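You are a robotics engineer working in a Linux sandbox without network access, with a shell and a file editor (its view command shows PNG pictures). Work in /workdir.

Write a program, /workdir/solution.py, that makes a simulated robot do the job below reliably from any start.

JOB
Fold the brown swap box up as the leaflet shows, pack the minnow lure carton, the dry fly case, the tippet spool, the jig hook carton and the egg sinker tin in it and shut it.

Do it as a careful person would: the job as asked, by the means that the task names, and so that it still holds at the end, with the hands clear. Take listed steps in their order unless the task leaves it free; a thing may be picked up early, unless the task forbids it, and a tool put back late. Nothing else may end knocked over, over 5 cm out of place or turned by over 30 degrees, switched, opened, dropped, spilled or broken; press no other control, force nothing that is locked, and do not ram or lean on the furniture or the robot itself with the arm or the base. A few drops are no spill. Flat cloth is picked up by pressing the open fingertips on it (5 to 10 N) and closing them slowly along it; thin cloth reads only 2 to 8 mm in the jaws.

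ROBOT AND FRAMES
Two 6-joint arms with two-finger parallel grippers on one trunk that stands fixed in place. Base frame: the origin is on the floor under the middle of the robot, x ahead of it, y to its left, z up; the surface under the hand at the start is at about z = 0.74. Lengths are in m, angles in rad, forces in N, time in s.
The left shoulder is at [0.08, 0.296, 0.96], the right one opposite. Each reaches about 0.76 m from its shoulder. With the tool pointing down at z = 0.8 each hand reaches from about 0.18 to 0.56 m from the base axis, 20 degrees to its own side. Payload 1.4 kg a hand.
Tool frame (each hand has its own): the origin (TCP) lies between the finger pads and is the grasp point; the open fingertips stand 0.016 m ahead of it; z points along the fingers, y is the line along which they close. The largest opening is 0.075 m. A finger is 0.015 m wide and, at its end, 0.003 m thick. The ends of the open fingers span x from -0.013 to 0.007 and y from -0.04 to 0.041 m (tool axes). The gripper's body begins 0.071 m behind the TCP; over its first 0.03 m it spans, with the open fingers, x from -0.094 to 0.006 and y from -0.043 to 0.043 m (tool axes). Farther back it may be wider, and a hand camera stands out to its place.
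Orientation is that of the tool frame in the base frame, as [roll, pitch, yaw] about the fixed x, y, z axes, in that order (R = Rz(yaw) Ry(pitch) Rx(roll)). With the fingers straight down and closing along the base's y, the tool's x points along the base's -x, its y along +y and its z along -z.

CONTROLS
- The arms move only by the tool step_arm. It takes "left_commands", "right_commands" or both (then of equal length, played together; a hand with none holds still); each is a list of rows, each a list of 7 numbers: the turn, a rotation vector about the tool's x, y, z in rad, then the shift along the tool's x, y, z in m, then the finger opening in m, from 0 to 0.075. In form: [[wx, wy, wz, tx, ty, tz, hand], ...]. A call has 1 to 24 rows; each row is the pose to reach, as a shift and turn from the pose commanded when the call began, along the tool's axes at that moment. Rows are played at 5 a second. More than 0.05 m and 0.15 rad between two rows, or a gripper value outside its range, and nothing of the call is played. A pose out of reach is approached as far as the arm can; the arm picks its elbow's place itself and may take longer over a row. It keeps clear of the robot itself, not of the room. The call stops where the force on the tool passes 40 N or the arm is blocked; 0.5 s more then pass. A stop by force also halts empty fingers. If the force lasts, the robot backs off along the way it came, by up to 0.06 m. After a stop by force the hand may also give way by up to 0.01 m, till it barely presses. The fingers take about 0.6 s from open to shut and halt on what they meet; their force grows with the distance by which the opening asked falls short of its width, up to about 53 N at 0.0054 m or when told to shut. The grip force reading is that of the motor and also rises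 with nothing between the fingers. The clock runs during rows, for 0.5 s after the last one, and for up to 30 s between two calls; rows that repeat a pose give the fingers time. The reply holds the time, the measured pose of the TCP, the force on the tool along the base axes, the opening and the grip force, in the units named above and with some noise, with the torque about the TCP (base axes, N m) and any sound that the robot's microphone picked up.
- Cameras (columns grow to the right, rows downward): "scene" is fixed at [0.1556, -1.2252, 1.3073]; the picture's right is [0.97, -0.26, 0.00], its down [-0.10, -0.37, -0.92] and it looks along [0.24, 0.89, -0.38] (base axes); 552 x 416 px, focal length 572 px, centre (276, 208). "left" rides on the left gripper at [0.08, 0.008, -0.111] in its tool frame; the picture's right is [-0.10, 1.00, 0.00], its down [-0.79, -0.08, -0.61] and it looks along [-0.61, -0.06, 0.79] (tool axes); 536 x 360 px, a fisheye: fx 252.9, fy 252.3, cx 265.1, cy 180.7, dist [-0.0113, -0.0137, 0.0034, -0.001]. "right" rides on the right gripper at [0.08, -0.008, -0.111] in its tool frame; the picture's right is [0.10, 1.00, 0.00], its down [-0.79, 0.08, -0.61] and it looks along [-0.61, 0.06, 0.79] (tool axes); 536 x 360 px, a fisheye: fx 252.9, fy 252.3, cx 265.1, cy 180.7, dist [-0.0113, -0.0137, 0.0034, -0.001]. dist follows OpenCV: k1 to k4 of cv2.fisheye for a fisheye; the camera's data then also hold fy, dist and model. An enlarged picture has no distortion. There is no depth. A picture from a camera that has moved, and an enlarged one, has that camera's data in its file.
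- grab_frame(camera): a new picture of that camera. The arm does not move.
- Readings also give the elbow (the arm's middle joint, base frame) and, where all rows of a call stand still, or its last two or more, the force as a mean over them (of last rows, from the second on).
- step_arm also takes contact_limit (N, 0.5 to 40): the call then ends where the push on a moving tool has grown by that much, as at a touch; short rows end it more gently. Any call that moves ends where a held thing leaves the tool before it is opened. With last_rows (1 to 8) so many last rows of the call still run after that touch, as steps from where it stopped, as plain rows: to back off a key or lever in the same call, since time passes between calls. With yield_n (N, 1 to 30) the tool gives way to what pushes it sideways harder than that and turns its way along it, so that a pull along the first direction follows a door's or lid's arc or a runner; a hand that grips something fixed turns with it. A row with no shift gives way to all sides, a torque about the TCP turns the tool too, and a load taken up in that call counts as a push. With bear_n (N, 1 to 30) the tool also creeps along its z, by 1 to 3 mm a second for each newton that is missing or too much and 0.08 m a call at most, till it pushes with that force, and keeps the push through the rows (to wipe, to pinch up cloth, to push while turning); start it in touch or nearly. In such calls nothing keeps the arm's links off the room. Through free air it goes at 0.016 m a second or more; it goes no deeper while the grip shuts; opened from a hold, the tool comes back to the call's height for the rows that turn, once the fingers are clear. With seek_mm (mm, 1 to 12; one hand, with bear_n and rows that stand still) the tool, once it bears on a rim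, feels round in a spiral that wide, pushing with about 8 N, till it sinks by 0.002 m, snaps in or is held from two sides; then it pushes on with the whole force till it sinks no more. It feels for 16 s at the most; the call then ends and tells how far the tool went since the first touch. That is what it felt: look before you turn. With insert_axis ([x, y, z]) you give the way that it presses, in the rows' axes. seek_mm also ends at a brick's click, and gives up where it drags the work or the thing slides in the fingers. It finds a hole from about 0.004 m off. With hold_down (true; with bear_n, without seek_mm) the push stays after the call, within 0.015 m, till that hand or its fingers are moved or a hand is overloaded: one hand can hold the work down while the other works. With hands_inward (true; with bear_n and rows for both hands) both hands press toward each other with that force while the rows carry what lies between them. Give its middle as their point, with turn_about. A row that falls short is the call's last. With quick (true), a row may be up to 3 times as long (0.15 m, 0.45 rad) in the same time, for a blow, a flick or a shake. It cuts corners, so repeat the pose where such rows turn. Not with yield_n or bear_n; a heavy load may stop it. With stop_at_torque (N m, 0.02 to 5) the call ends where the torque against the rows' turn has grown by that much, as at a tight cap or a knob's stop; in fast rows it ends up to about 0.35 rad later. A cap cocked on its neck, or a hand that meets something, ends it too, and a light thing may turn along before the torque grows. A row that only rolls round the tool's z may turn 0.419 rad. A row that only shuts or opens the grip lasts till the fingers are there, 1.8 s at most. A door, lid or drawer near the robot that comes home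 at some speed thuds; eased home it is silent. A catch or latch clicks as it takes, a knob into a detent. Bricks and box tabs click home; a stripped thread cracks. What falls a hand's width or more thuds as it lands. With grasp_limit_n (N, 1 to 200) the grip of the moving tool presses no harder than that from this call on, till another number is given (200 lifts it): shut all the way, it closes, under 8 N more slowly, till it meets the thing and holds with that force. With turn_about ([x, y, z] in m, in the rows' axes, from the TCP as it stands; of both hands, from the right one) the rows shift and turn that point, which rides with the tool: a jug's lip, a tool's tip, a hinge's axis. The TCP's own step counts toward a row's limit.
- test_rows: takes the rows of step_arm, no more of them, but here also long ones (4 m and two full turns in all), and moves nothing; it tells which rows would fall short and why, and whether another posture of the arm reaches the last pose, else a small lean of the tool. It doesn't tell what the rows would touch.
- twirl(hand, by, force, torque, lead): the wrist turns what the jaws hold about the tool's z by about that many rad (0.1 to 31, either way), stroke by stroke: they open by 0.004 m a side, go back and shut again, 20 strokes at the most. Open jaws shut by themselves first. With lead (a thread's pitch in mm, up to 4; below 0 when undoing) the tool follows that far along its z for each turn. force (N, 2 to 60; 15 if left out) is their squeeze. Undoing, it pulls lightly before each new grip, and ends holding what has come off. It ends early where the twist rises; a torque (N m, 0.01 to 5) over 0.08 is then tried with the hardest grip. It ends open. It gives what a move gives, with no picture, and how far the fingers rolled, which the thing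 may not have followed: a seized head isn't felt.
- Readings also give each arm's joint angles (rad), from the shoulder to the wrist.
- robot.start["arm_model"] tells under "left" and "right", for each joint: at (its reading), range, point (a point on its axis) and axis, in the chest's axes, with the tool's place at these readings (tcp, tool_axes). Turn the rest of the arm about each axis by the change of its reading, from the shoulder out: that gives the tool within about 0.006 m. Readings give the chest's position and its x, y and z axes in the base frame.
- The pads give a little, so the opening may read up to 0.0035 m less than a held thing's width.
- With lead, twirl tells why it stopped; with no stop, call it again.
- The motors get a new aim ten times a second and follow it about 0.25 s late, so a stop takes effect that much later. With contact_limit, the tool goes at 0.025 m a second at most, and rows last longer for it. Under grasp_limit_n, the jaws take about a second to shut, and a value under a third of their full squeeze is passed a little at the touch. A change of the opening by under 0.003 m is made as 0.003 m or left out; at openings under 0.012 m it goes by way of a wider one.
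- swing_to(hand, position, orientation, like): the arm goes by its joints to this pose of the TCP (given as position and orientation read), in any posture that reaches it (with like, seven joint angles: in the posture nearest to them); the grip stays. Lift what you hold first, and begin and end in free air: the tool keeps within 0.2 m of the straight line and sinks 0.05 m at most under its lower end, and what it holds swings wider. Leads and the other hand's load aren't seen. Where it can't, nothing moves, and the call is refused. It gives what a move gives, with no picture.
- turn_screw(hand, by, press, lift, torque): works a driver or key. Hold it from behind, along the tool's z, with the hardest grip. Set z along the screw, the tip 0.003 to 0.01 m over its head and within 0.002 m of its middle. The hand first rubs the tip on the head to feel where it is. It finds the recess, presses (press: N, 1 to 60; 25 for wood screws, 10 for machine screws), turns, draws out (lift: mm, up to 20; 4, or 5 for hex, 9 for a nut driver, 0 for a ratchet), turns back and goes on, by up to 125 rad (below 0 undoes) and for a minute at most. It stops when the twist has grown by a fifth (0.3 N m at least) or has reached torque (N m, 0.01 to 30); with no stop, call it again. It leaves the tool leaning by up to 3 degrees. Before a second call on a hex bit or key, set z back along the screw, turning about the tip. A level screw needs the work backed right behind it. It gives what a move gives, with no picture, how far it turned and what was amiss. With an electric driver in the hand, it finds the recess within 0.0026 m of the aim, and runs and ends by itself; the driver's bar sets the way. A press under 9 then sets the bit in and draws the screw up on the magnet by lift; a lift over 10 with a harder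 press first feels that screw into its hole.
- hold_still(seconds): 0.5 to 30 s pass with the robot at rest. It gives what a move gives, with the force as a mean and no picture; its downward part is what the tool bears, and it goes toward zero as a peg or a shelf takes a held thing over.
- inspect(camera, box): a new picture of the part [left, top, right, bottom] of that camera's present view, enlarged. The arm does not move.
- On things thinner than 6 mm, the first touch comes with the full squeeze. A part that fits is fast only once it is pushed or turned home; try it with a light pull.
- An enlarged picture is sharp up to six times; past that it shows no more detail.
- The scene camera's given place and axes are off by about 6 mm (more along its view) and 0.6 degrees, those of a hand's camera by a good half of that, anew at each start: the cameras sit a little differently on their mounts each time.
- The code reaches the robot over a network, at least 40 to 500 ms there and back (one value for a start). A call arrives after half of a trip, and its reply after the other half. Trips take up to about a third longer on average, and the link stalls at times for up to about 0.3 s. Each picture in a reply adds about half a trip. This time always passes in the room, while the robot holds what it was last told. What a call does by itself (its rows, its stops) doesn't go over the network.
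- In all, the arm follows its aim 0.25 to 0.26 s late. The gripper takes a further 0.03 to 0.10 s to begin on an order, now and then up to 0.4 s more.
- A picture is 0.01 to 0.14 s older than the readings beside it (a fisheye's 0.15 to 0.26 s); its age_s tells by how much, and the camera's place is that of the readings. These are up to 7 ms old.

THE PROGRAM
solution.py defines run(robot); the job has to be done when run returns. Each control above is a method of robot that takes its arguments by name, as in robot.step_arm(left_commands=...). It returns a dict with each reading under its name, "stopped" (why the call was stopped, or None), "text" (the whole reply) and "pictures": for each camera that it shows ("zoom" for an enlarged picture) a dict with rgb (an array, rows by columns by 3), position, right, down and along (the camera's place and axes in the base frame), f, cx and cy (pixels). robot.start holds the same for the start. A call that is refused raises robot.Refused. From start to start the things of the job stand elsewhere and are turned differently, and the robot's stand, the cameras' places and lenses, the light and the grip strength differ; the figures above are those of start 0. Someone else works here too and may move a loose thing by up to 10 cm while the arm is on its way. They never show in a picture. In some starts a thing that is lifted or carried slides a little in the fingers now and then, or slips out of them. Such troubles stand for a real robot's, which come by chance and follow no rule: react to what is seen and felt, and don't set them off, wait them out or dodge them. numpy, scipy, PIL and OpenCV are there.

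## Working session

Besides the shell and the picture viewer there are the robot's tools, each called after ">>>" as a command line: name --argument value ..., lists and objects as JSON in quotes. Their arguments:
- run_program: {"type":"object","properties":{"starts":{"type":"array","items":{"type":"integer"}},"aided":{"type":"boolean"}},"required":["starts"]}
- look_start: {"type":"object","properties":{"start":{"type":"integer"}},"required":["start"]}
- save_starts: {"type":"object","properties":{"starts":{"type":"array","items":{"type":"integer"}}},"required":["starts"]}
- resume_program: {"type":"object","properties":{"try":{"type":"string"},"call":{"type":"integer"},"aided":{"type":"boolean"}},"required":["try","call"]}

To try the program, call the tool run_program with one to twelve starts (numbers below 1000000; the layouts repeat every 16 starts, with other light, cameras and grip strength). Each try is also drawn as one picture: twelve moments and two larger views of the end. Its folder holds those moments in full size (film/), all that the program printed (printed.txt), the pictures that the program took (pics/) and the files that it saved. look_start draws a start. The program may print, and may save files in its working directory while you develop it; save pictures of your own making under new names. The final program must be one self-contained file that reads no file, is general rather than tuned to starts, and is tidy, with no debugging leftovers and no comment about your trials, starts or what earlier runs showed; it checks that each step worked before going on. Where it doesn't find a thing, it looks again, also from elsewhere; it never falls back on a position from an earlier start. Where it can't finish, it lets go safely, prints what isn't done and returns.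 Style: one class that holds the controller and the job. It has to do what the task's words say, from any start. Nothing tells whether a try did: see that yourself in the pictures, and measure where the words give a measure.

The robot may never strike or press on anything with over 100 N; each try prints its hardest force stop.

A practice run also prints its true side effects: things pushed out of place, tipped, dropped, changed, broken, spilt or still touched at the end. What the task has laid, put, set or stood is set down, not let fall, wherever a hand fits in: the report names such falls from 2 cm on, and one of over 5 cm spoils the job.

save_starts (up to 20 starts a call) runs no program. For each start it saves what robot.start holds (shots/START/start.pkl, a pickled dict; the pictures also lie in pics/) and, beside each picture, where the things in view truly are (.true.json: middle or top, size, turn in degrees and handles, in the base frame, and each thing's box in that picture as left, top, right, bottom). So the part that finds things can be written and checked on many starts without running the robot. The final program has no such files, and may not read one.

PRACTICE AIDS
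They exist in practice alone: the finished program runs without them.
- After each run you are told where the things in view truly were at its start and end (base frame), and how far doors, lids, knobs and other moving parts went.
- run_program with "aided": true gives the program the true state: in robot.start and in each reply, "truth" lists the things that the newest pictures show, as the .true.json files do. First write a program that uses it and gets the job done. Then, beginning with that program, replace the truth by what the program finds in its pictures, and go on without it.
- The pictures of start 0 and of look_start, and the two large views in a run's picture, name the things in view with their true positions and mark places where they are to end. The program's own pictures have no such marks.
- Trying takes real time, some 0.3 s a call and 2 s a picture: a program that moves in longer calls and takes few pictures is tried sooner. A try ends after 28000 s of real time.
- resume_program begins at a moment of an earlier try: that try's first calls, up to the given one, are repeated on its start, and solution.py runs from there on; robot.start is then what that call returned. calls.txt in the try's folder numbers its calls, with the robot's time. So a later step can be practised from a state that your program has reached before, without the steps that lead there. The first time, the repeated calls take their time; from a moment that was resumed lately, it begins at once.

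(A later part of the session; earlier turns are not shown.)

```bash
cd /workdir && cat src/b_core.py
```

```text
class BoxPacker:
    """Estimates the arms' errors and the state of the box from pictures, and does the job."""

    def __init__(self, robot):
        self.robot = robot
        self.arms = {}
        chest = vec(*robot.start["chest position"])
        for hand in HANDS:
            model = robot.start["arm_model"][hand]
            limits = np.array(model["range"])[JOINTS]
            self.arms[hand] = SimpleNamespace(
                at=np.array(model["at"])[JOINTS], low=limits[:, 0] + 0.04, high=limits[:, 1] - 0.04,
                points=np.array(model["point"])[JOINTS] + chest, axes=unit(np.array(model["axis"])[JOINTS]),
                tcp=np.array(model["tcp"]) + chest, tool=squared(np.array(model["tool_axes"]).T),
                drag=vec(0.004, 0.013, 0.009, 0.009, 0.010, 0.007), way=np.zeros(6),
                grip=OPEN, wrench=np.zeros(6), in_step=True)
        for arm in self.arms.values():
            arm.low[2] = ELBOW
            rest_pose(arm)
        self.take_readings(robot.start)
        for hand, arm in self.arms.items():
            arm.sent = arm.read
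            arm.q_sent = arm.q.copy()
            arm.q_aim = arm.q.copy()
        self.x = np.zeros(STATES)
        spread = np.zeros(STATES)
        spread[BOX] = 0.02, 0.02, 0.002, 1e-4, 1e-4, 0.05
        spread[FOLDS] = 1e-4
        spread[SCENE] = 0.012, 0.012, 0.012, 0.008, 0.008, 0.008
        for part in ARM.values():
            spread[part.joints] = np.radians([1, 1.8, 1.8, 1.8, 1.5, 1.5, .15, .2, .4, .4, .3, .3, .2] + [.1] * 5)
            spread[part.foot] = 0.002
            spread[part.mount] = 0.005, 0.005, 0.005, 0.0035, 0.0035, 0.0035
        self.P = np.diag(spread ** 2)
        self.x[2] = TABLE
        self.home = None
        self.scene = robot.start["pictures"]["scene"]
        self.clicked = False
        self.last_ranges = {}
        self.goods = {}
        self.shapes = dict(GOODS)
        self.laid = {}
        self.calibrated = set()

    # ------------------------------------------------------------------ readings and frames

    def take_readings(self, reply):
        for hand, arm in self.arms.items():
            turn = Rotation.from_euler("xyz", reply[hand + "_orientation"])
            arm.read = vec(*reply[hand + "_position"]), turn.as_matrix()
            arm.q = np.array(reply[hand + "_joint angles"])[JOINTS]
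            arm.gap = reply[hand + "_finger_gap"]
            arm.force = vec(*reply[hand + "_ft_force"])

    def true_joints(self, hand, q, slack):
        return q + error_terms(self.arms[hand], q, slack) @ self.x[ARM[hand].joints]

    def slack(self, hand):
        arm = self.arms[hand]
        return np.tanh((arm.q_sent - arm.q) / 0.003)

    def tool(self, hand, q=None):
        """Where the middle between the fingertips truly is, and the tool's axes."""
        arm = self.arms[hand]
        p, R, _, _ = forward(arm, self.true_joints(hand, arm.q if q is None else q, self.slack(hand)))
        return p + self.x[ARM[hand].foot] + TIP * R[:, 2], R

    def finger(self, hand, finger):
        """Where the inner edge of one fingertip truly is."""
        p, R = self.tool(hand)
        return p + finger * self.arms[hand].gap / 2 * R[:, 1]

    def balls(self, hand):
        arm = self.arms[hand]
        return arm_balls(arm, self.true_joints(hand, arm.q, np.zeros(6)), arm.gap)

    def box_frame(self):
        return self.x[0:3].copy(), rot(self.x[3:6])

    def world(self, point, R=None):
        """A point, or a pose, of the box frame in the base frame."""
        origin, turn = self.box_frame()
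        p = origin + np.asarray(point, float) @ turn.T
        return p if R is None else (p, turn @ R)

    def local(self, point):
        origin, turn = self.box_frame()
        return (np.asarray(point, float) - origin) @ turn

    def angle(self, name):
        return math.degrees(self.x[FOLDS][NAMES.index(name)])

    def expect(self, name, degrees, spread):
        """Replace what is known about a crease."""
        i = FOLDS.start + NAMES.index(name)
        self.x[i] = math.radians(degrees)
        self.P[i, :] = self.P[:, i] = 0
        self.P[i, i] = math.radians(spread) ** 2

    def relax(self, degrees, *names):
        """Allow for creases having given."""
        k = [FOLDS.start + NAMES.index(name) for name in names]
        self.P[k, k] += math.radians(degrees) ** 2

    def loosen(self, shift, degrees):
        """Allow for the box having slid."""
        self.P[[0, 1, 5], [0, 1, 5]] += vec(shift, shift, math.radians(degrees)) ** 2

    # ------------------------------------------------------------------ motion

    def solve(self, hand, tip, R):
        """The joint readings at which the fingertips truly are at a pose, and the room left to their limits."""
        arm = self.arms[hand]
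        q, room = inverse(arm, tip - TIP * R[:, 2] - self.x[ARM[hand].foot], R)
        q = 2 * q - self.true_joints(hand, q, np.zeros(6))
        return np.clip(q, arm.low, arm.high), min(room + 0.04, (q - arm.low).min(), (arm.high - q).min())

    def aimed(self, hand):
        """Where the middle between the fingertips was last sent, and the tool's axes."""
        arm = self.arms[hand]
        p, R, _, _ = forward(arm, self.true_joints(hand, arm.q_aim, np.zeros(6)))
        return p + self.x[ARM[hand].foot] + TIP * R[:, 2], R

    def line(self, hand, poses, step=None):
        """Rows (joint angles, opening, wrench and its give) along straight lines through poses, or one for each."""
        arm = self.arms[hand]
        grip, wrench = arm.grip, arm.wrench
        p0, R0 = self.aimed(hand)
        rows = []
        for target in poses:
            R, gap = R0 if target.R is None else target.R, grip if target.gap is None else target.gap
            lever = R @ (target.at + vec(0, target.finger * gap / 2, 0))
            p = p0 if target.p is None else target.p - lever
            push = np.r_[target.force, np.cross(lever, target.force)]
            turn = unrot(R0.T @ R)
            n = 1 if step is None else max(1, math.ceil(max(
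                np.linalg.norm(p - p0) / step, np.linalg.norm(turn) / min(0.09, 12 * step),
                np.linalg.norm((push - wrench)[:3]) / 4) - 0.01))
            for t in np.arange(1, n + 1) / n:
                tip, load = p0 + (p - p0) * t, wrench + (push - wrench) * t
                q, reach = self.solve(hand, tip, R0 @ rot(turn * t))
                if reach < (-0.02 if step is None else -0.3):
                    raise RuntimeError("the %s hand does not reach %s" % (hand, np.round(p, 3)))
                tcp, _, points, joints = forward(arm, q)
                give = np.c_[np.cross(joints, tip - points), joints] @ load / STIFFNESS
                give *= LEAD / max(LEAD, np.linalg.norm(forward(arm, q + give)[0] - tcp))
                rows.append(SimpleNamespace(q=q, grip=grip + (gap - grip) * t, wrench=load, give=give,
                                            reach=min(reach, (q + give - arm.low).min(), (arm.high - q - give).min())))
            p0, R0, grip, wrench = p, R, gap, push
        return rows

    def play(self, plans, **options):
        """Run rows, leading each joint by its friction and by the torque asked of it. Tells whether they all ran."""
        leads = {}
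        for hand, rows in plans.items():
            arm, leads[hand] = self.arms[hand], []
            last = arm.q_aim if arm.wrench.any() else arm.q
            for row in rows:
                moving = np.abs(row.q - last) > 0.0015
                arm.way = np.where(moving, np.sign(row.q - last), arm.way)
                last = np.where(moving, row.q, last)
                lead = row.q + arm.way * (arm.drag - self.x[ARM[hand].joints][12:]) + row.give
                leads[hand].append((np.clip(lead, arm.low - 0.015, arm.high + 0.015), row.grip))
            arm.q_aim, arm.wrench = rows[-1].q, rows[-1].wrench
        return self.send(leads, **options)

    def send(self, plans, **options):
        """Send rows of commanded joint angles as they are."""
        poses = {hand: [(*self.arms[hand].sent, self.arms[hand].q_sent, self.arms[hand].grip)] for hand in plans}
        for i in range(max(map(len, plans.values()))):
            steps, parts = {}, 1
            for hand, rows in plans.items():
                (p0, R0, q0, _), (q, grip) = poses[hand][-1], rows[min(i, len(rows) - 1)]
                p, R = forward(self.arms[hand], q)[:2]
                length = max(np.linalg.norm(p - p0) / 0.045, np.linalg.norm(unrot(R0.T @ R)) / 0.13)
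                parts = max(parts, math.ceil(length))
                steps[hand] = q0, q, grip
            for hand, (q0, q1, grip) in steps.items():
                poses[hand] += [(*forward(self.arms[hand], q)[:2], q, grip) for q in np.linspace(q0, q1, parts + 1)[1:]]
        poses = {hand: rows[1:] for hand, rows in poses.items()}
        count = max(map(len, poses.values()))
        for first in range(0, count, 24):
            commands = {}
            for hand, rows in poses.items():
                p0, R0 = self.arms[hand].sent
                commands[hand + "_commands"] = [
                    [*map(float, unrot(R0.T @ R)), *map(float, (p - p0) @ R0), float(np.clip(grip, 0, OPEN))]
                    for p, R, _, grip in rows[first:first + 24]]
            reply = self.robot.step_arm(**commands, **options)
            for hand, rows in poses.items():
                arm = self.arms[hand]
                p, R, arm.q_sent, arm.grip = rows[first:first + 24][-1]
                arm.sent = (p, R)
            if not self.heed(reply) or "out of reach" in reply["text"]:
                self.recover(plans, HANDS if reply["stopped"] else plans)
                return False
        return True

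    def heed(self, reply):
        """Take in a reply. Tells whether its call ran without a stop."""
        self.take_readings(reply)
        self.clicked |= "heard: click" in reply["text"]
        self.note(reply)
        return not reply["stopped"]

    def dwell(self, seconds):
        if not self.heed(self.robot.hold_still(seconds=seconds)):
            self.recover((), HANDS)

    def recover(self, moving, halted):
        """Go on from where halted arms stand; one that was only holding takes up its load again."""
        holding = [hand for hand in halted if hand not in moving and self.arms[hand].wrench.any()]
        loads = {hand: self.arms[hand].wrench[:3] for hand in holding}
        for hand in halted:
            self.synchronise(hand)
        for hand, force in loads.items():
            self.move(hand, pose(force=0.93 * force))

    def synchronise(self, hand):
        """Make the robot's command known again by sending a hand to where it is, if the robot allows it there."""
        arm = self.arms[hand]
        p, R = arm.read
        try:
            arm.in_step = self.heed(self.robot.swing_to(
                hand=hand, position=p.tolist(), orientation=Rotation.from_matrix(R).as_euler("xyz").tolist(),
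                like=np.insert(arm.q, 2, 0).tolist()))
        except self.robot.Refused:
            arm.in_step = False
        self.remark("sync", hand, arm.in_step)
        arm.sent, arm.q_sent, arm.q_aim, arm.wrench = arm.read, arm.q.copy(), arm.q.copy(), np.zeros(6)

    def note(self, reply):
        pass

    def move(self, hand, *poses, step=0.025, **options):
        return self.play({hand: self.line(hand, poses, step)}, **options)

    def together(self, paths, **options):
        """Take both hands through poses in step, a row for each."""
        return self.play({hand: self.line(hand, poses) for hand, poses in paths.items()}, **options)

    def miss(self, hand):
        """How far the fingertips are from where they were sent."""
        return self.tool(hand)[0] - self.aimed(hand)[0]

    def settle(self, hand, within=0.001):
        """In free air, trim the command joint by joint till the hand is where it was sent."""
        arm = self.arms[hand]
        for attempt in range(5):
            lead = arm.q_sent - arm.q
            if attempt == 0:
                trailing = lead * arm.way > 0.3 * arm.drag
                arm.drag = np.where(trailing, 0.8 * arm.drag + 0.2 * np.minimum(np.abs(lead), 2 * arm.drag), arm.drag)
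            if np.linalg.norm(self.miss(hand)) < within:
                break
            short = arm.q_aim - self.x[ARM[hand].joints][12:] * self.slack(hand) - arm.q
            onward = short * lead > 0
            trim = np.where(onward, arm.q_sent + short, arm.q + short + np.sign(short) * 0.85 * arm.drag)
            off = np.abs(short) > 0.0012
            arm.way = np.where(off, np.sign(short), arm.way)
            trim = np.clip(trim, arm.q - 0.01 - 2 * arm.drag, arm.q + 0.01 + 2 * arm.drag)
            self.send({hand: [(np.where(off, trim, arm.q_sent), arm.grip)]})

    def reach(self, hand, *poses, step=0.025, within=0.001):
        ran = self.move(hand, *poses, step=step)
        self.settle(hand, within)
        return ran

    def follow(self, hand, poses, limit=18, guided=np.zeros(3), lost=np.inf):
        """Push through poses one by one, adding the force that the fingertips' lag shows to be missing,
        except in a direction in which the work guides them. Tells whether they kept within a distance."""
        arm, extra = self.arms[hand], np.zeros(3)
        for target in poses:
            force = target.force + extra
            force *= min(1, limit / (np.linalg.norm(force) + 1e-9))
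            self.move(hand, pose(target.p, target.R, target.gap, force, target.finger, target.at), step=0.005)
            _, _, points, joints = forward(arm, arm.q)
            J = np.cross(joints, self.tool(hand)[0] - points).T
            free = np.eye(3) - np.outer(guided, guided)
            give = free @ (J / STIFFNESS) @ J.T @ free + 5e-4 * np.eye(3)
            extra = free @ (force - target.force) - 0.7 * np.linalg.solve(give, free @ self.miss(hand))
            self.trace(hand, force)
            if np.linalg.norm(self.miss(hand)) > lost:
                return False
        return True

    def trace(self, hand, force):
        pass

    def spotted(self, *what):
        pass

    def probe(self, hand, tag):
        pass

    def remark(self, *words):
        pass

    def surroundings(self, hand, working=False):
        """A function that tells the room between an arm at some joint angles and all that it may not touch;
        at work, it may touch the box, and the table with its fingers."""
        arm, other = self.arms[hand], OTHER[hand]
        others, sizes = map(np.concatenate, zip(self.balls(other), shoulder_balls(self.arms[other])))
        card = None if working else cKDTree(self.card_points())
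        error = self.true_joints(hand, arm.q, np.zeros(6)) - arm.q

        def room(q, gap, give=0):
            balls, radii = arm_balls(arm, q + error, gap)
            asked = arm_balls(arm, q + give, gap)[0] if np.any(give) else balls
            height = balls[:, 2] - np.interp(balls[:, 1] - self.home[1], (0.18, 0.22), (TABLE, TABLE + 0.03))
< truncated lines 313-599 >
..._[gain, np.cross(points - self.x[:3], gain)]
        pivots = np.einsum("pij,pj->pi", turns, [p.pivot for p in PANELS.values()]) + shifts
        hinges = np.einsum("pij,pj->pi", turns, [p.axis for p in PANELS.values()])
        J[:, FOLDS] = ANCESTRY[panel] * np.einsum("npi,ni->np", np.cross(hinges, points[:, None] - pivots), gain)
        spread = np.where(on_table, 0.8, np.hypot(1.2, 0.0012 * np.linalg.norm(gain, axis=1)) * np.where(cut, 1, 1.5))
        use = ~(cut & (np.abs(behind - 1) < 0.04) & (normal[:, 2] > 0.9) & (points[:, 2] < self.x[2] + 0.007))
        score = np.where(np.abs(d) <= reach + 0.75, score, 0)
        return SimpleNamespace(d=d, score=score[use], J=J[use], spread=spread[use], uv=uv[use], n=n[use],
                               points=points[use], outline=np.isinf(behind)[use])

    def box_edges(self, view, reach, panels):
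        """Measure how far the box's edges lie in a picture from where they are expected."""
        edges = view.edges = self.edge_profiles(view, reach, panels)
        k = np.where(np.abs(edges.d) <= reach + 0.25, edges.score, -1e9).argmax(1)
        a, b, c = (edges.score[np.arange(len(k)), k + i] for i in (-1, 0, 1))
        offset = edges.d[k] + 0.25 * np.clip((a - c) / np.minimum(a - 2 * b + c, -1e-9), -1, 1)
        view.good = good = (b >= a) & (b >= c) & (b > 5 / max(1, reach / 6))
        return edges.J[good], offset[good], edges.spread[good]

    def top_view(self, view, xs, ys, z):
        """A picture laid onto a level plane, and which of it is seen."""
        eye, axes, _ = self.camera(view)
        grid = np.stack([*np.meshgrid(xs, ys, indexing="ij"), np.full((len(xs), len(ys)), z)], -1)
        uv = project(view.pic, (grid - eye) @ axes)
        return sample(view.rgb, uv), self.unhidden(view, uv)

    def find_blank(self, views):
        """Rough place of the flat blank: where its shape best covers card colour and leaves other colours around."""
        cell = 0.005
        xs, ys = np.arange(-0.1, 1.1, cell), np.arange(-1.0, 0.8, cell)
        evidence = np.zeros((len(xs), len(ys)), np.float32)
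        for view in views:
            top, seen = self.top_view(view, xs, ys, TABLE + CARD)
            red, green, blue = np.moveaxis(top, 2, 0)
            light = top.sum(2) + 30
            warm = np.clip((red - blue) / light, -0.1, 0.1) + 2 * np.clip((red - green) / light, -0.1, 0)
            warm += 0.05 * np.log(red + 20)
            evidence += seen * np.clip((warm - np.median(warm[seen])) / 0.08, -1.5, 1)
        best = (-np.inf,)
        for yaw in range(-30, 31, 3):
            shape = np.zeros((141, 141), np.uint8)
            for panel in PANELS.values():
                outline = panel.outline @ rz(yaw)[:2, :2].T
                cv2.fillPoly(shape, [np.round(outline[:, ::-1] / cell + 70).astype(np.int32)], 1)
            rim = cv2.dilate(shape, np.ones((9, 9), np.uint8)) - shape
            inside = shape - 0.7 * cv2.erode(shape, np.ones((11, 11), np.uint8))
            template = (inside / inside.sum() - rim / rim.sum()).astype(np.float32)
            score = cv2.matchTemplate(evidence, template, cv2.TM_CCORR)
            i, j = np.unravel_index(score.argmax(), score.shape)
            best = max(best, (score[i, j], xs[i + 70], ys[j + 70], yaw))
        self.x[[0, 1, 5]] = best[1], best[2], math.radians(best[3])
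        return best[0]

    def likely_places(self, views, span, panels=None):
        """Places of the box, within a span of the estimate, at which its outline best parts card colour from others."""
        most = 250 * min(span, 0.12)
        shifts, turns = np.arange(-span, span + 0.001, 0.004), np.arange(-most, most + 1, 2)
        grid = np.stack(np.meshgrid(shifts, shifts, [0.0], indexing="ij"), -1).reshape(-1, 1, 3)
        score, origin = np.zeros((len(turns), len(grid))), self.x[:3]
        for view in views:
            edges, (eye, axes, _) = self.edge_profiles(view, 1, panels), self.camera(view)
            points, n = edges.points[edges.outline][::2], edges.n[edges.outline][::2]
            if len(points) > 5:
                width = 0.003 * view.pic["f"] / np.linalg.norm(points - eye, axis=1)[:, None]
                smooth = cv2.GaussianBlur(view.rgb, (0, 0), 0.5 * width.mean())
                warmth = smooth @ np.float32([1.5, -1, -0.5]) / (smooth.sum(2) + 30)
                for k, turn in enumerate(turns):
                    uv = project(view.pic, ((points - origin) @ rz(turn).T + origin - eye + grid) @ axes)
                    contrast = sample(warmth, uv - width * n) - sample(warmth, uv + width * n)
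                    score[k] += (np.clip(contrast / 0.12, -1, 1) * self.unhidden(view, uv)).sum(1)
        score = score - 100 * np.linalg.norm(grid[:, 0], axis=1) - 0.2 * np.abs(turns)[:, None]
        score = score.reshape(len(turns), len(shifts), -1)
        peaks = np.argwhere(score == ndimage.maximum_filter(score, 5))
        peaks = sorted(peaks, key=lambda peak: -score[tuple(peak)])[:3]
        return [self.x[[0, 1, 5]] + (shifts[i], shifts[j], math.radians(turns[k])) for k, i, j in peaks]

    def likely_angles(self, views, ranges):
        """Angles of some creases, within their ranges, at which the box's edges agree best with the pictures."""
        k, step = [FOLDS.start + NAMES.index(name) for name in ranges], 0.04 * len(ranges)
        grid = np.stack(np.meshgrid(*[np.arange(math.radians(low), math.radians(high) + step / 2, step)
                                      for low, _, high in ranges.values()], indexing="ij"), -1)
        score = np.zeros(grid.shape[:-1])
        for cell in np.ndindex(score.shape):
            self.x[k] = grid[cell]
            for view in views:
                edges = self.edge_profiles(view, 5 * len(k))
                play = np.minimum(1.5 + np.abs(edges.J[:, k]).max(1) * step / 2, 5 * len(k))
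                peaks = edges.score * (edges.score == ndimage.maximum_filter1d(edges.score, 9))
                strength = np.where(np.abs(edges.d) <= play[:, None], peaks, 0).max(1, initial=0)
                score[cell] += (np.clip(strength * len(k) / 10 - 0.2, 0, 1) - 0.35 - 0.02 * play).sum()
        peaks = map(tuple, np.argwhere(score == ndimage.maximum_filter(score, 3)))
        peaks = sorted(peaks, key=lambda cell: -score[cell])
        return [np.degrees(grid[cell]) for cell in peaks[:2 * len(k) + 1]]

    def fit_box(self, view, least=0.5, place=None, panels=None, coarse=True):
        """Fit the box in a picture; keep the result only if enough of its edges agree. Tells how many did, of how many.
        In the picture's merit, edges that it shows in one place count as one."""
        x, P, view.merit = self.x.copy(), self.P.copy(), 0.0
        J = self.edge_profiles(view, 1, panels).J[:, :STATES]
        if len(J) < 30:
            return vec(0, 0)
        doubt = np.sqrt(np.einsum("ni,ij,nj->n", J, P, J)).mean() if place is None else 2
        residuals = self.fit(view, lambda view, reach: self.box_edges(view, reach, panels),
                             [r for r in (24, 14, 8) if coarse and r < 4 * doubt + 5] + [4, 2.5, 2.5], place)
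        agree, rays = view.good.copy(), view.edges.points - self.camera(view)[0]
        agree[view.good] = np.abs(residuals) < view.edges.spread[view.good]
        near = 0.003 / np.linalg.norm(rays, axis=1)
        crowds = cKDTree(unit(rays)).query_ball_point(unit(rays), near, return_length=True)
        view.merit = ((agree - 0.5) / crowds).sum()
        if agree.sum() < least * len(agree):
            self.x, self.P = x, P
        return vec(agree.sum(), len(agree))

    def match(self, views, span, ranges):
        """Find the box within a span of its estimate, and some creases within their ranges. Tells the share of its
        edges that agree, and by how many edges these angles beat quite different ones."""
        def attempt(place, angles, panels=None):
            self.x, self.P, count = x.copy(), P.copy(), vec(0, 0)
            self.x[[0, 1, 5]] = place
            for name, angle in zip(ranges, angles):
                self.expect(name, angle, 2)
            for view in views:
                view.wobble = np.zeros(6)
                self.loosen(0.002, 1)
                count += self.fit_box(view, 0.5 if panels is None else 0.3, panels=panels, coarse=coarse)
            angles = vec(*map(self.angle, ranges))
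            score = sum(view.merit for view in views) - len(ranges) * min(4, np.abs(angles - usual).sum() / 4)
            return SimpleNamespace(x=self.x, P=self.P, angles=angles, share=count[0] / max(count[1], 60), score=score)

        x, P, usual, tries = self.x.copy(), self.P.copy(), [angle for _, angle, _ in ranges.values()], []
        sure = ~ANCESTRY[:, [NAMES.index(name) for name in ranges]].any(1)
        likeliest, *others = self.likely_places(views, span, sure)
        for place, coarse in [(likeliest, True), (x[[0, 1, 5]], False)] + [(place, True) for place in others]:
            options = [usual]
            if ranges:
                place = attempt(place, usual, sure).x[[0, 1, 5]]
                options += self.likely_angles(views, ranges)
            tries += [attempt(place, angles) for angles in options]
            best = max(tries, key=lambda one: one.score)
            if best.share > 0.8:
                break
        self.x, self.P = (best.x, best.P) if best.share > AGREEING else (x, P)
        rivals = [one.score for one in tries if np.abs(one.angles - best.angles).sum() > 10]
        return best.share, best.score - max(rivals, default=-np.inf)

    def doubts(self):
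        """The ranges of the creases that a mishap may have changed: the back wall's and the lid's once the tray is
        locked, till then those that were last looked for, unless they have been folded beyond them since."""
        ranges = dict(back=(0, 0, 91), lid=(0, 0, 95)) if self.clicked else self.last_ranges
        return {name: (low, self.angle(name), high) for name, (low, _, high) in ranges.items()
                if low - 6 < self.angle(name) < high + 3}

    def look(self, *hands, **ranges):
        """Bring the estimate up to date from the scene camera and some hands' cameras; for one or two creases that have
        changed, give the least, the usual and the greatest angle. In doubt, search wider, then from elsewhere."""
        self.loosen(0.004, 2)
        self.last_ranges = ranges or self.last_ranges
        for name, (_, usual, _) in ranges.items():
            self.expect(name, usual, 2)
        for attempt in range(3):
            views = [self.zoom(self.world((0, -0.05, 0.04)), 0.26 + 0.05 * attempt), *map(self.shoot, hands)]
            share, lead = self.match(views, 0.016, ranges)
            if share <= AGREEING:
                self.loosen(0.02, 8)
                share, lead = self.match(views, 0.11, ranges)
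            if share > AGREEING and (lead > 5 or attempt or not hands):
                return
            spot = self.crease(min(ranges)).point if share > AGREEING else self.world((0, 0.06 * attempt - 0.03, 0))
            ranges = ranges if share > AGREEING else self.doubts()
            for hand in hands:
                self.oversee(hand, spot, 0.12)
        raise RuntimeError("the box is not to be made out")

    def oversee(self, hand, point, least, turn=0, tilt=0, sway=0):
        """Go to the nearest pose in free air, from some distance on, in which a hand's camera has a point between
        the open fingers. Tells whether there is one."""
        room, (x, y, _) = self.surroundings(hand), point - self.arms[hand].points[0]
        for distance in least + np.arange(0, 0.13, 0.02):
            steep = max(tilt, np.clip((math.hypot(x, y) + 0.5 * distance - 0.48) / 0.0045, 0, 50))
            R = rz(math.degrees(math.atan2(y, x))) @ ry(-steep) @ rx(sway) @ rz(turn) @ DOWN
            q, reach = self.solve(hand, point - distance * R[:, 2], R)
            if reach > 0.03 and room(q, OPEN) > 0.03:
                try:
                    self.swing(hand, pose(point - distance * R[:, 2], R, OPEN))
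                    return True
                except RuntimeError:
                    pass
        return False

    def survey(self, hand):
        """After a mishap, find the box and its doubtful creases again from above."""
        self.relax(3, *(name for name in NAMES[1:] if self.angle(name) > 3))
        self.oversee(hand, self.world((0, -0.03, 0.03)), 0.15)
        self.look(hand, **self.doubts())

    def calibrate(self, hand):
        """Learn an arm's errors from pictures of the blank in several postures."""
        def agrees(place=None):
            agree, count = self.fit_box(view, 0.7, place)
            return agree >= max(30, 0.7 * count)

        if hand in self.calibrated:
            return
        self.withdraw(OTHER[hand])
        mount, agreed, side = ARM[hand].mount, 0, np.sign(PARK[hand][1])
        for x, y, distance, turn, tilt, sway in (
                (-.02, 0, .13, 0, 0, 0), (-.02, -.02, .08, 60, 20, 25), (0, .03, .08, 95, 10, -25),
                (.06, .03, .13, 0, 40, 0), (0, .01, .06, -50, 20, -30), (-.03, .05, .1, -90, 0, 20),
                (-.03, .03, .04, 0, 10, 0), (.02, .07, .07, -60, 0, 0), (.02, .07, .07, 60, 0, 0),
                (.04, .05, .1, 20, 0, -20), (.04, .05, .1, -20, 0, 20)):
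            if agreed < 7 and self.oversee(hand, self.world((x, side * y, 0)), distance, turn, tilt, sway):
                view = self.shoot(hand)
                rough = self.P[mount, mount][4, 4] > 0.001 ** 2
                self.fit(view, self.finger_edges, [14, 8, 4, 2, 2] if rough else [2, 2])
                if agrees():
                    agreed += 1
                else:
                    self.look()
                    agreed += any(map(agrees, [None] + self.likely_places([view], 0.04)))
        if agreed < 3:
            raise RuntimeError("the %s hand's camera does not make out the blank" % hand)
        self.calibrated.add(hand)

    def find(self):
        """Find the flat blank, first in the pictures at hand, then from above."""
        views = [self.view(camera, self.robot.start["pictures"][camera]) for camera in ("scene", "right")]
        x, P = self.x.copy(), self.P.copy()
        for spot in ((0.42, -0.2), (0.42, -0.35), (0.42, -0.05)):
            for rough in (views, views[:1], views[1:]):
                self.x, self.P = x.copy(), P.copy()
                self.find_blank(rough)
                self.home = self.x[:3].copy()
                counts = sum(self.fit_box(view, 0.7) for view in views[::-1])
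                if counts[0] > 0.8 * max(counts[1], 150):
                    self.home = self.x[:3].copy()
                    return
            self.move("right", pose(vec(*spot, 0.95), lean(0, 20), OPEN))
            scene = self.robot.grab_frame(camera="scene")["pictures"]["scene"]
            views = [self.view("scene", scene), self.shoot("right")]
        raise RuntimeError("the blank is not in sight")
```

```bash
cd /workdir && cat dry.py; cat dryall.sh; cat exp/f2.py; cat mk.py
```

```text
"""dry run of solution.py on ideal kinematics: dry.py [start]"""
import sys,os,pickle,numpy as np,runpy
from scipy.spatial.transform import Rotation
D='/tmp/dry'+(sys.argv[1] if len(sys.argv)>1 else ''); os.makedirs(D,exist_ok=True); os.system('rm -f %s/*'%D); os.chdir(D)
M=runpy.run_path('/workdir/solution.py')
start=pickle.load(open('/workdir/shots/%s/start.pkl'%(sys.argv[1] if len(sys.argv)>1 else 15),'rb'))
class Fake:
    Refused=RuntimeError
    def __init__(s): s.start=start; s.t=0
    def bind(s,b):
        s.b=b; s.cmd={h:a.sent for h,a in b.arms.items()}; s.q={h:a.q.copy() for h,a in b.arms.items()}; s.g={h:a.gap for h,a in b.arms.items()}
    def reply(s):
        r=dict(text='',stopped=None,time_s=round(s.t,1))
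        for h in s.cmd:
            r[h+'_position']=s.cmd[h][0]; r[h+'_orientation']=Rotation.from_matrix(s.cmd[h][1]).as_euler('xyz'); r[h+'_joint angles']=np.insert(s.q[h],2,0)
            r[h+'_finger_gap']=s.g[h]; r[h+'_ft_force']=[0,0,0]; r[h+'_wrist_torque']=[0,0,0]; r[h+'_grip_force']=0
        return r
    def step_arm(s,**k):
        s.sum=getattr(s,'sum',0)+sum(np.abs(k[h]).sum() for h in k if h.endswith('commands'))
        for h in s.cmd:
            rows=k.get(h+'_commands')
            if not rows: continue
            p0,R0=s.cmd[h]; last=np.zeros(6); s.t+=.2*len(rows)+.7
            for r in rows:
                r=np.array(r); assert np.linalg.norm(r[3:6]-last[3:])<=.05 and np.linalg.norm(M['unrot'](M['rot'](r[:3])@M['rot'](last[:3]).T))<=.15,('row too long',r,last); last=r[:6]
                s.cmd[h]=(p0+R0@r[3:6],R0@M['rot'](r[:3])); s.q[h],_=M['inverse'](s.b.arms[h],*s.cmd[h]); s.g[h]=r[6]
        return s.reply()
    def hold_still(s,**k): return s.reply()
    def grab_frame(s,camera): return dict(text='',pictures={camera:start['pictures'][camera]})
    def inspect(s,camera,box): return dict(text='',pictures={'zoom':start['pictures'][camera]})
f=Fake(); b=M['Dev'](f); f.bind(b); b.dry=True
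G=M['main'].__globals__; Dev=M['Dev']
def look(*hands,**creases):
    for k,(lo,a,hi) in creases.items(): b.expect(k,a,1)
import json
TG={t['name']:np.array([*t['centre'][:2],t['yaw']%180-90]) for c in ('scene','left','right') for t in json.load(open('/workdir/shots/%s/pics/000_%s.true.json'%(sys.argv[1],c)))['things'] if t['name'] in G['GOODS']}
def locate(*names):
    for n in names: b.goods[n]=np.array([*b.world(b.laid[n])[:2],np.degrees(b.x[5])]) if n in b.laid else TG[n].copy()
    return True
b.locate=locate
b.persist=lambda step:step()
b.miss=lambda h:np.zeros(3); b.look=look; b.settle=lambda *a,**k:None; b.mark=lambda n:None; b.probe=lambda *a:None; b.trace=lambda *a:None
b.fit=lambda *a:None if hasattr(b,'found') else Dev.fit(b,*a)
def fb(v,l=.5,p=None,panels=None): return np.array([100,100]) if hasattr(b,'found') else Dev.fit_box(b,v,l)
b.fit_box=fb; b.fit=lambda *a: None if hasattr(b,'found') else Dev.fit(b,*a)
def find(): Dev.find(b); b.found=1; G['log']('home',b.home.round(3))
b.find=find
def lock(R): Dev.lock_front(b,R); b.clicked=True
b.lock_front=lock
note=b.note; held=set()
def note2(r):
    for h,a in b.arms.items():
        if a.wrench.any(): a.q=a.q_aim.copy()
        import inspect
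        fn=[f.function for f in inspect.stack()]
        if a.gap==0 and (('grip' in fn or 'twist' in fn) and 'swing' not in fn and abs(b.tool(h)[0][2]-.98)>.02 or h in held): a.gap=.0022 if h=='right' else .009; held.add(h)
        elif a.gap>0: held.discard(h)
        if a.gap==0 and h=='left' and 'transfer' in fn and 'swing' not in fn: a.gap=.04
        if 'pinch' in fn and h=='right' and a.wrench.any() and a.grip<.047: a.gap=a.grip+.024
b.note=note2
ff=b.first_fit
def ff2(hand,paths,en=0.):
    paths=list(paths)
    if len(paths)>40:
        r=ff(hand,paths); i=[i for i,P in enumerate(paths) if P is r][0]
        if i>1: G['log']('   pick',r[0].p.round(2),i,r[0].R[:,2].round(2),'sway %.0f'%np.degrees(r[0].R[2,1]),r[0].gap)
        return r
    paths=list(paths); room=b.surroundings(hand,True); out=[]
    import inspect
    for P in paths[:12]:
        try: rows=b.line(hand,P)
        except Exception as e: out.append('X'); continue
        re=[r.reach for r in rows]; ro=[room(r.q,r.grip,r.give) for r in rows]; i=int(np.argmin(re)); r=rows[i]; a=b.arms[hand]
        lim=np.minimum(r.q+r.give-a.low,a.high-r.q-r.give); j=int(lim.argmin()) if lim.min()<r.reach+.01 else 'L'
        k=int(np.argmin(ro)); balls,radii=G['arm_balls'](a,rows[k].q,rows[k].grip); o,sz=b.balls(G['OTHER'][hand])
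        d=dict(plat=np.linalg.norm(balls-np.clip(balls,*G['PLATFORM']),axis=1)-radii,easel=(b.home+(.197,0,0)-balls)@G['EASEL']-radii,arm=(np.linalg.norm(balls[:,None]-o,axis=2)-sz).min(1)-radii)
        w=min(d,key=lambda k:d[k].min()); w=w+str(int(d[w].argmin())) if d[w].min()<ro[k]+.006 else 'tab'
        out.append('r%.2f(j%s@%d) %.0f(%s@%d)'%(re[i],j,i,ro[k]*1e3,w,k))
    fn=[f.function for f in inspect.stack()[1:4]]; b.remark=lambda *a:got.append(a); got=[]
    try: r=ff(hand,paths,en); got=[(0,0,[i for i,P in enumerate(paths) if P is r][0],got[0][2])]; del b.remark
    except RuntimeError:
        r=[P for P,o in zip(paths,out) if o!='X']; got=[(0,0,-1,-1)]
        if not r: G['log']('!!',hand,fn,'all out of reach'); raise
        r=r[0]
    key=(hand,fn[1],len(paths),round(b.x[5],1),np.round(r[2].p if len(r)>2 else r[0].p,1).tobytes())
    if key not in seen and (len(sys.argv)>2 or got[0][3]<0 or en): G['log']('!!' if got[0][2]<0 else '  ',hand,fn[1],b.x[:2].round(2),'->',got[0][2:],' | '.join(out))
    seen.add(key); return r
seen=set()
b.first_fit=ff2
try: M['main'](b); print('dry ok',b.robot.n,'calls',round(f.t),'s','sum %.6f'%f.sum)
except Exception as e:
    import traceback; print('FAIL',e,[(t.name,t.lineno) for t in traceback.extract_tb(e.__traceback__)][2:])
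#!/bin/sh
for i in ${@:-0 1 2 3 4 5 6 7 8 9 10 11 12 13 14 15}; do echo $i; done | OMP_NUM_THREADS=1 OPENBLAS_NUM_THREADS=1 xargs -P2 -I{} sh -c 'r=$(python3 dry.py {} 2>&1 | tail -1); echo "{}: $r"'
SNAPS = ()
def main(b):
    steps(b)
import sys,base64,zlib,glob,pickle
# mk.py exp.py [ckfile]
src=''.join(open(f).read() for f in sorted(glob.glob('src/*.py')))
ck=''
if len(sys.argv)>2:
    raw=open(sys.argv[2],'rb').read(); ck=base64.b85encode(zlib.compress(raw)).decode(); print('resume at call',pickle.loads(raw)['n'])
open('solution.py','w').write(src+'\nCHECK = %r\n'%ck+open('dev/harness.py').read()+open('dev/common.py').read()+open(sys.argv[1]).read())
```

```bash
cd /workdir && sed -n 305,425p src/b_core.py; cat dev/common.py
```

```text
        others, sizes = map(np.concatenate, zip(self.balls(other), shoulder_balls(self.arms[other])))
        card = None if working else cKDTree(self.card_points())
        error = self.true_joints(hand, arm.q, np.zeros(6)) - arm.q

        def room(q, gap, give=0):
            balls, radii = arm_balls(arm, q + error, gap)
            asked = arm_balls(arm, q + give, gap)[0] if np.any(give) else balls
            height = balls[:, 2] - np.interp(balls[:, 1] - self.home[1], (0.18, 0.22), (TABLE, TABLE + 0.03))
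            distances = [np.linalg.norm(b - np.clip(b, *PLATFORM), axis=1) for b in (balls, asked)]
            distances.append((self.home + (0.197, 0, 0) - balls) @ EASEL)
            distances.append((np.linalg.norm(balls[:, None] - others, axis=2) - sizes).min(1))
            own_foot = np.minimum(balls, 0.97) * UP + arm.points[0] * (1, 1, 0)
            distances.append(np.linalg.norm(balls - own_foot, axis=1) - 0.04)
            distances.append(np.linalg.norm(balls[:, :2], axis=1) - 0.03)
            if working:
                height[:FINGER_BALLS] = np.inf
            else:
                distances.append(card.query(balls)[0] - CARD)
            return (np.min(distances + [height], 0) - radii).min()

        return room

    def best_fit(self, hand, paths, enough=0.0):
        """The first list of poses with enough reach and room to spare, or else the best; and what it has to spare."""
        room, best = self.surroundings(hand, working=True), (-np.inf, None)
        for poses in paths:
            try:
                rows = self.line(hand, poses)
            except RuntimeError:
                continue
            spare = min(min(row.reach / 4 - 0.012, room(row.q, row.grip, row.give) - 0.009) for row in rows)
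            if spare > best[0]:
                best = spare, poses
            if spare > enough:
                break
        return best

    def first_fit(self, hand, paths, enough=0.0):
        spare, poses = self.best_fit(hand, paths, enough)
        if spare < -0.014:
            raise RuntimeError("the %s hand has no room to work" % hand)
        self.remark("fit", hand, round(spare, 3))
        return poses

    @staticmethod
    def route(nodes, room, margin):
        """The shortest free way from the first to the second of some joint angles, by way of the others."""
        def leg_rows(i, j):
            count = 2 + int(np.abs(nodes[i] - nodes[j]).max() / 0.1)
            return [*np.linspace(nodes[i], nodes[j], count)[1:], nodes[j]]

        def free(i, j):
            span = np.abs(nodes[i] - nodes[j]).max()
            return all(room(nodes[i] + (nodes[j] - nodes[i]) * t) >
                       min(margin, needs[i] + 0.04 * t * span, needs[j] + 0.04 * (1 - t) * span)
                       for t in np.linspace(0, 1, 3 + int(span / 0.04))[1:-1])

        needs, checked = [min(margin, room(q) - 0.003) for q in nodes], set()
        cost = np.linalg.norm((np.array(nodes)[:, None] - nodes) * (1, 1, 1, 0.5, 0.5, 0.3), axis=2) + 0.05
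        while True:
            lengths, onward = dijkstra(cost, indices=1, return_predecessors=True)
            if np.isinf(lengths[0]):
                return []
            legs = [(0, onward[0])]
            while legs[-1][1] != 1:
                legs.append((legs[-1][1], onward[legs[-1][1]]))
            blocked = [leg for leg in legs if leg not in checked and not free(*leg)]
            if not blocked:
                return [q for leg in legs for q in leg_rows(*leg)]
            checked.update(legs)
            for i, j in blocked:
                cost[i, j] = cost[j, i] = np.inf

    def swing(self, hand, target, margin=0.02):
        """Go to a pose through free air, joint by joint, by way of other poses where something is in the way."""
        arm, room, goal = self.arms[hand], self.surroundings(hand), self.line(hand, [target])[0]
        ends, gap, random = [arm.q_aim, goal.q], max(goal.grip, arm.grip), np.random.default_rng(0)
        retreats = (0.05, 0), (0.12, 0), (0.2, 0), (0, 0.06), (0, 0.15), (0.1, 0.1), (0.12, 0.2), (0.2, 0.12)
        vias = [inverse(arm, p - back * R[:, 2] + rise * UP, R)[0]
                for p, R in (forward(arm, q)[:2] for q in ends) for back, rise in retreats]
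        vias.append(self.solve(hand, PARK[hand], DOWN)[0])
        for _ in range(4):
            vias = [q for q in np.clip(vias, arm.low, arm.high) if room(q, gap) > margin]
            way = self.route([arm.q_aim, goal.q] + vias, lambda q: room(q, gap), margin)
            rows = [SimpleNamespace(q=q, grip=goal.grip if 2 * i >= len(way) else gap, wrench=np.zeros(6), give=0)
                    for i, q in enumerate(way)]
            if rows and self.play({hand: rows}):
                if arm.in_step and np.abs(arm.q_sent - arm.q)[[0, 4, 5]].max() < 0.03:
                    return
                self.synchronise(hand)
                self.move(hand, target)
                return
            if not arm.in_step:
                self.move(hand, pose(self.tool(hand)[0] + (0.02, 0, 0.02)))
            vias += [q + random.normal(0, spread, 6) for q in ends for spread in np.linspace(0.05, 0.35, 30)]
        raise RuntimeError("the %s hand finds no free way to %s" % (hand, np.round(target.p, 3)))

    def approach(self, hand, paths, look=None, enough=0.0):
        """Go to the start of the first fitting path and look from there, till things are where they were thought to be.
        Gives the path as it is then."""
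        def begins_here(path):
            shift, turn = np.linalg.norm(path[0].p - start.p), np.linalg.norm(unrot(path[0].R.T @ start.R))
            return max(shift / 0.12, turn) < 0.1 + 0.05 * attempt

        poses = self.first_fit(hand, paths(), enough)
        for attempt in range(5):
            start = poses[0]
            self.swing(hand, start)
            (look or self.look)(hand)
            options = list(paths())
            poses = self.first_fit(hand, options, enough)
            spare, close = self.best_fit(hand, filter(begins_here, options), enough)
            if spare > min(enough, self.best_fit(hand, [poses])[0]) - 0.005:
                return close
        raise RuntimeError("things do not keep still")

    # ------------------------------------------------------------------ pictures

    def shoot(self, hand):
        arm = self.arms[hand]
        self.send({hand: [(arm.q_sent, arm.grip)]})

TN = {'front wall': 'front', 'wall top': 'top', 'inner wall': 'inner', 'back wall': 'back', 'lid': 'lid', 'lid flap': 'flap'}
for _a, _k in (('right', 'N'), ('left', 'F')):
    TN.update({_a + ' side': 'side' + _k, _a + ' front ear': 'fear' + _k, _a + ' back ear': 'bear' + _k, _a + ' lid wing': 'wing' + _k})
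def _probe(s, hand, tag):
    s.show(hand, tag)
    if tag in SNAPS: s.snap(tag, s.local(s.tool(hand)[0]), .15)
Dev.probe = _probe
def _trace(s, h, force):
    a = s.arms[h]
    log('  >', s.robot.n, (s.local(s.finger(h, -1)) * 1e3).round(), 'miss', (s.miss(h) * 1e3).round(), 'ff', force.round(1), 'gap', a.gap, s.robot.last[h + '_grip_force'])
Dev.trace = _trace
Dev.remark = lambda s, *a: None if a[0] == 'fit' and a[2] > 0 else log('  remark', *a)
STEPS = ['find', 'fold_sides', 'fold_ears', 'fold_front', 'fold_back', 'fold_wings', 'pack', 'shut']
def steps(b, last='shut', skip=()):
    for k in STEPS[getattr(b, 'done', 0):STEPS.index(last) + 1]:
        log('=====', k)
        if k not in skip and b.persist(getattr(b, k)): return log('GAVE UP')
        b.done = STEPS.index(k) + 1; b.mark(k)

LASTV = [None]
def _shoot(s, hand):
    LASTV[0] = BoxPacker.shoot(s, hand); return LASTV[0]
Dev.shoot = _shoot
def _spotted(s, view, name, score, place, thing):
    view = view or LASTV[0]
    if not hasattr(view, 'saved'):
        view.saved = True
        pickle.dump(dict(views=[{k: v for k, v in view.__dict__.items() if k not in ('rgb', 'edges')}], x=s.x, P=s.P, truth=s.robot.truth, n=s.robot.n, arms=s.arms, home=s.home), open('g_%04d.pkl' % s.robot.n, 'wb'))
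    t = s.robot.truth.get(name)
    err = '' if place is None or not t else '%s %.0f' % (((place[:2] - t['centre'][:2]) * 1e3).round(), 0 if GOODS[name].round else (place[2] - t['yaw']) % 180 - 90)
    log('  spot', s.robot.n, view.camera[0], name[:6] + ('' if thing.labelled else ' UPSET %.3f' % thing.height), '%.2f' % score, err, '' if place is None or not s.calibrated else (s.local(vec(*place[:2], 0))[:2] * 1e3).round())
Dev.spotted = _spotted
```

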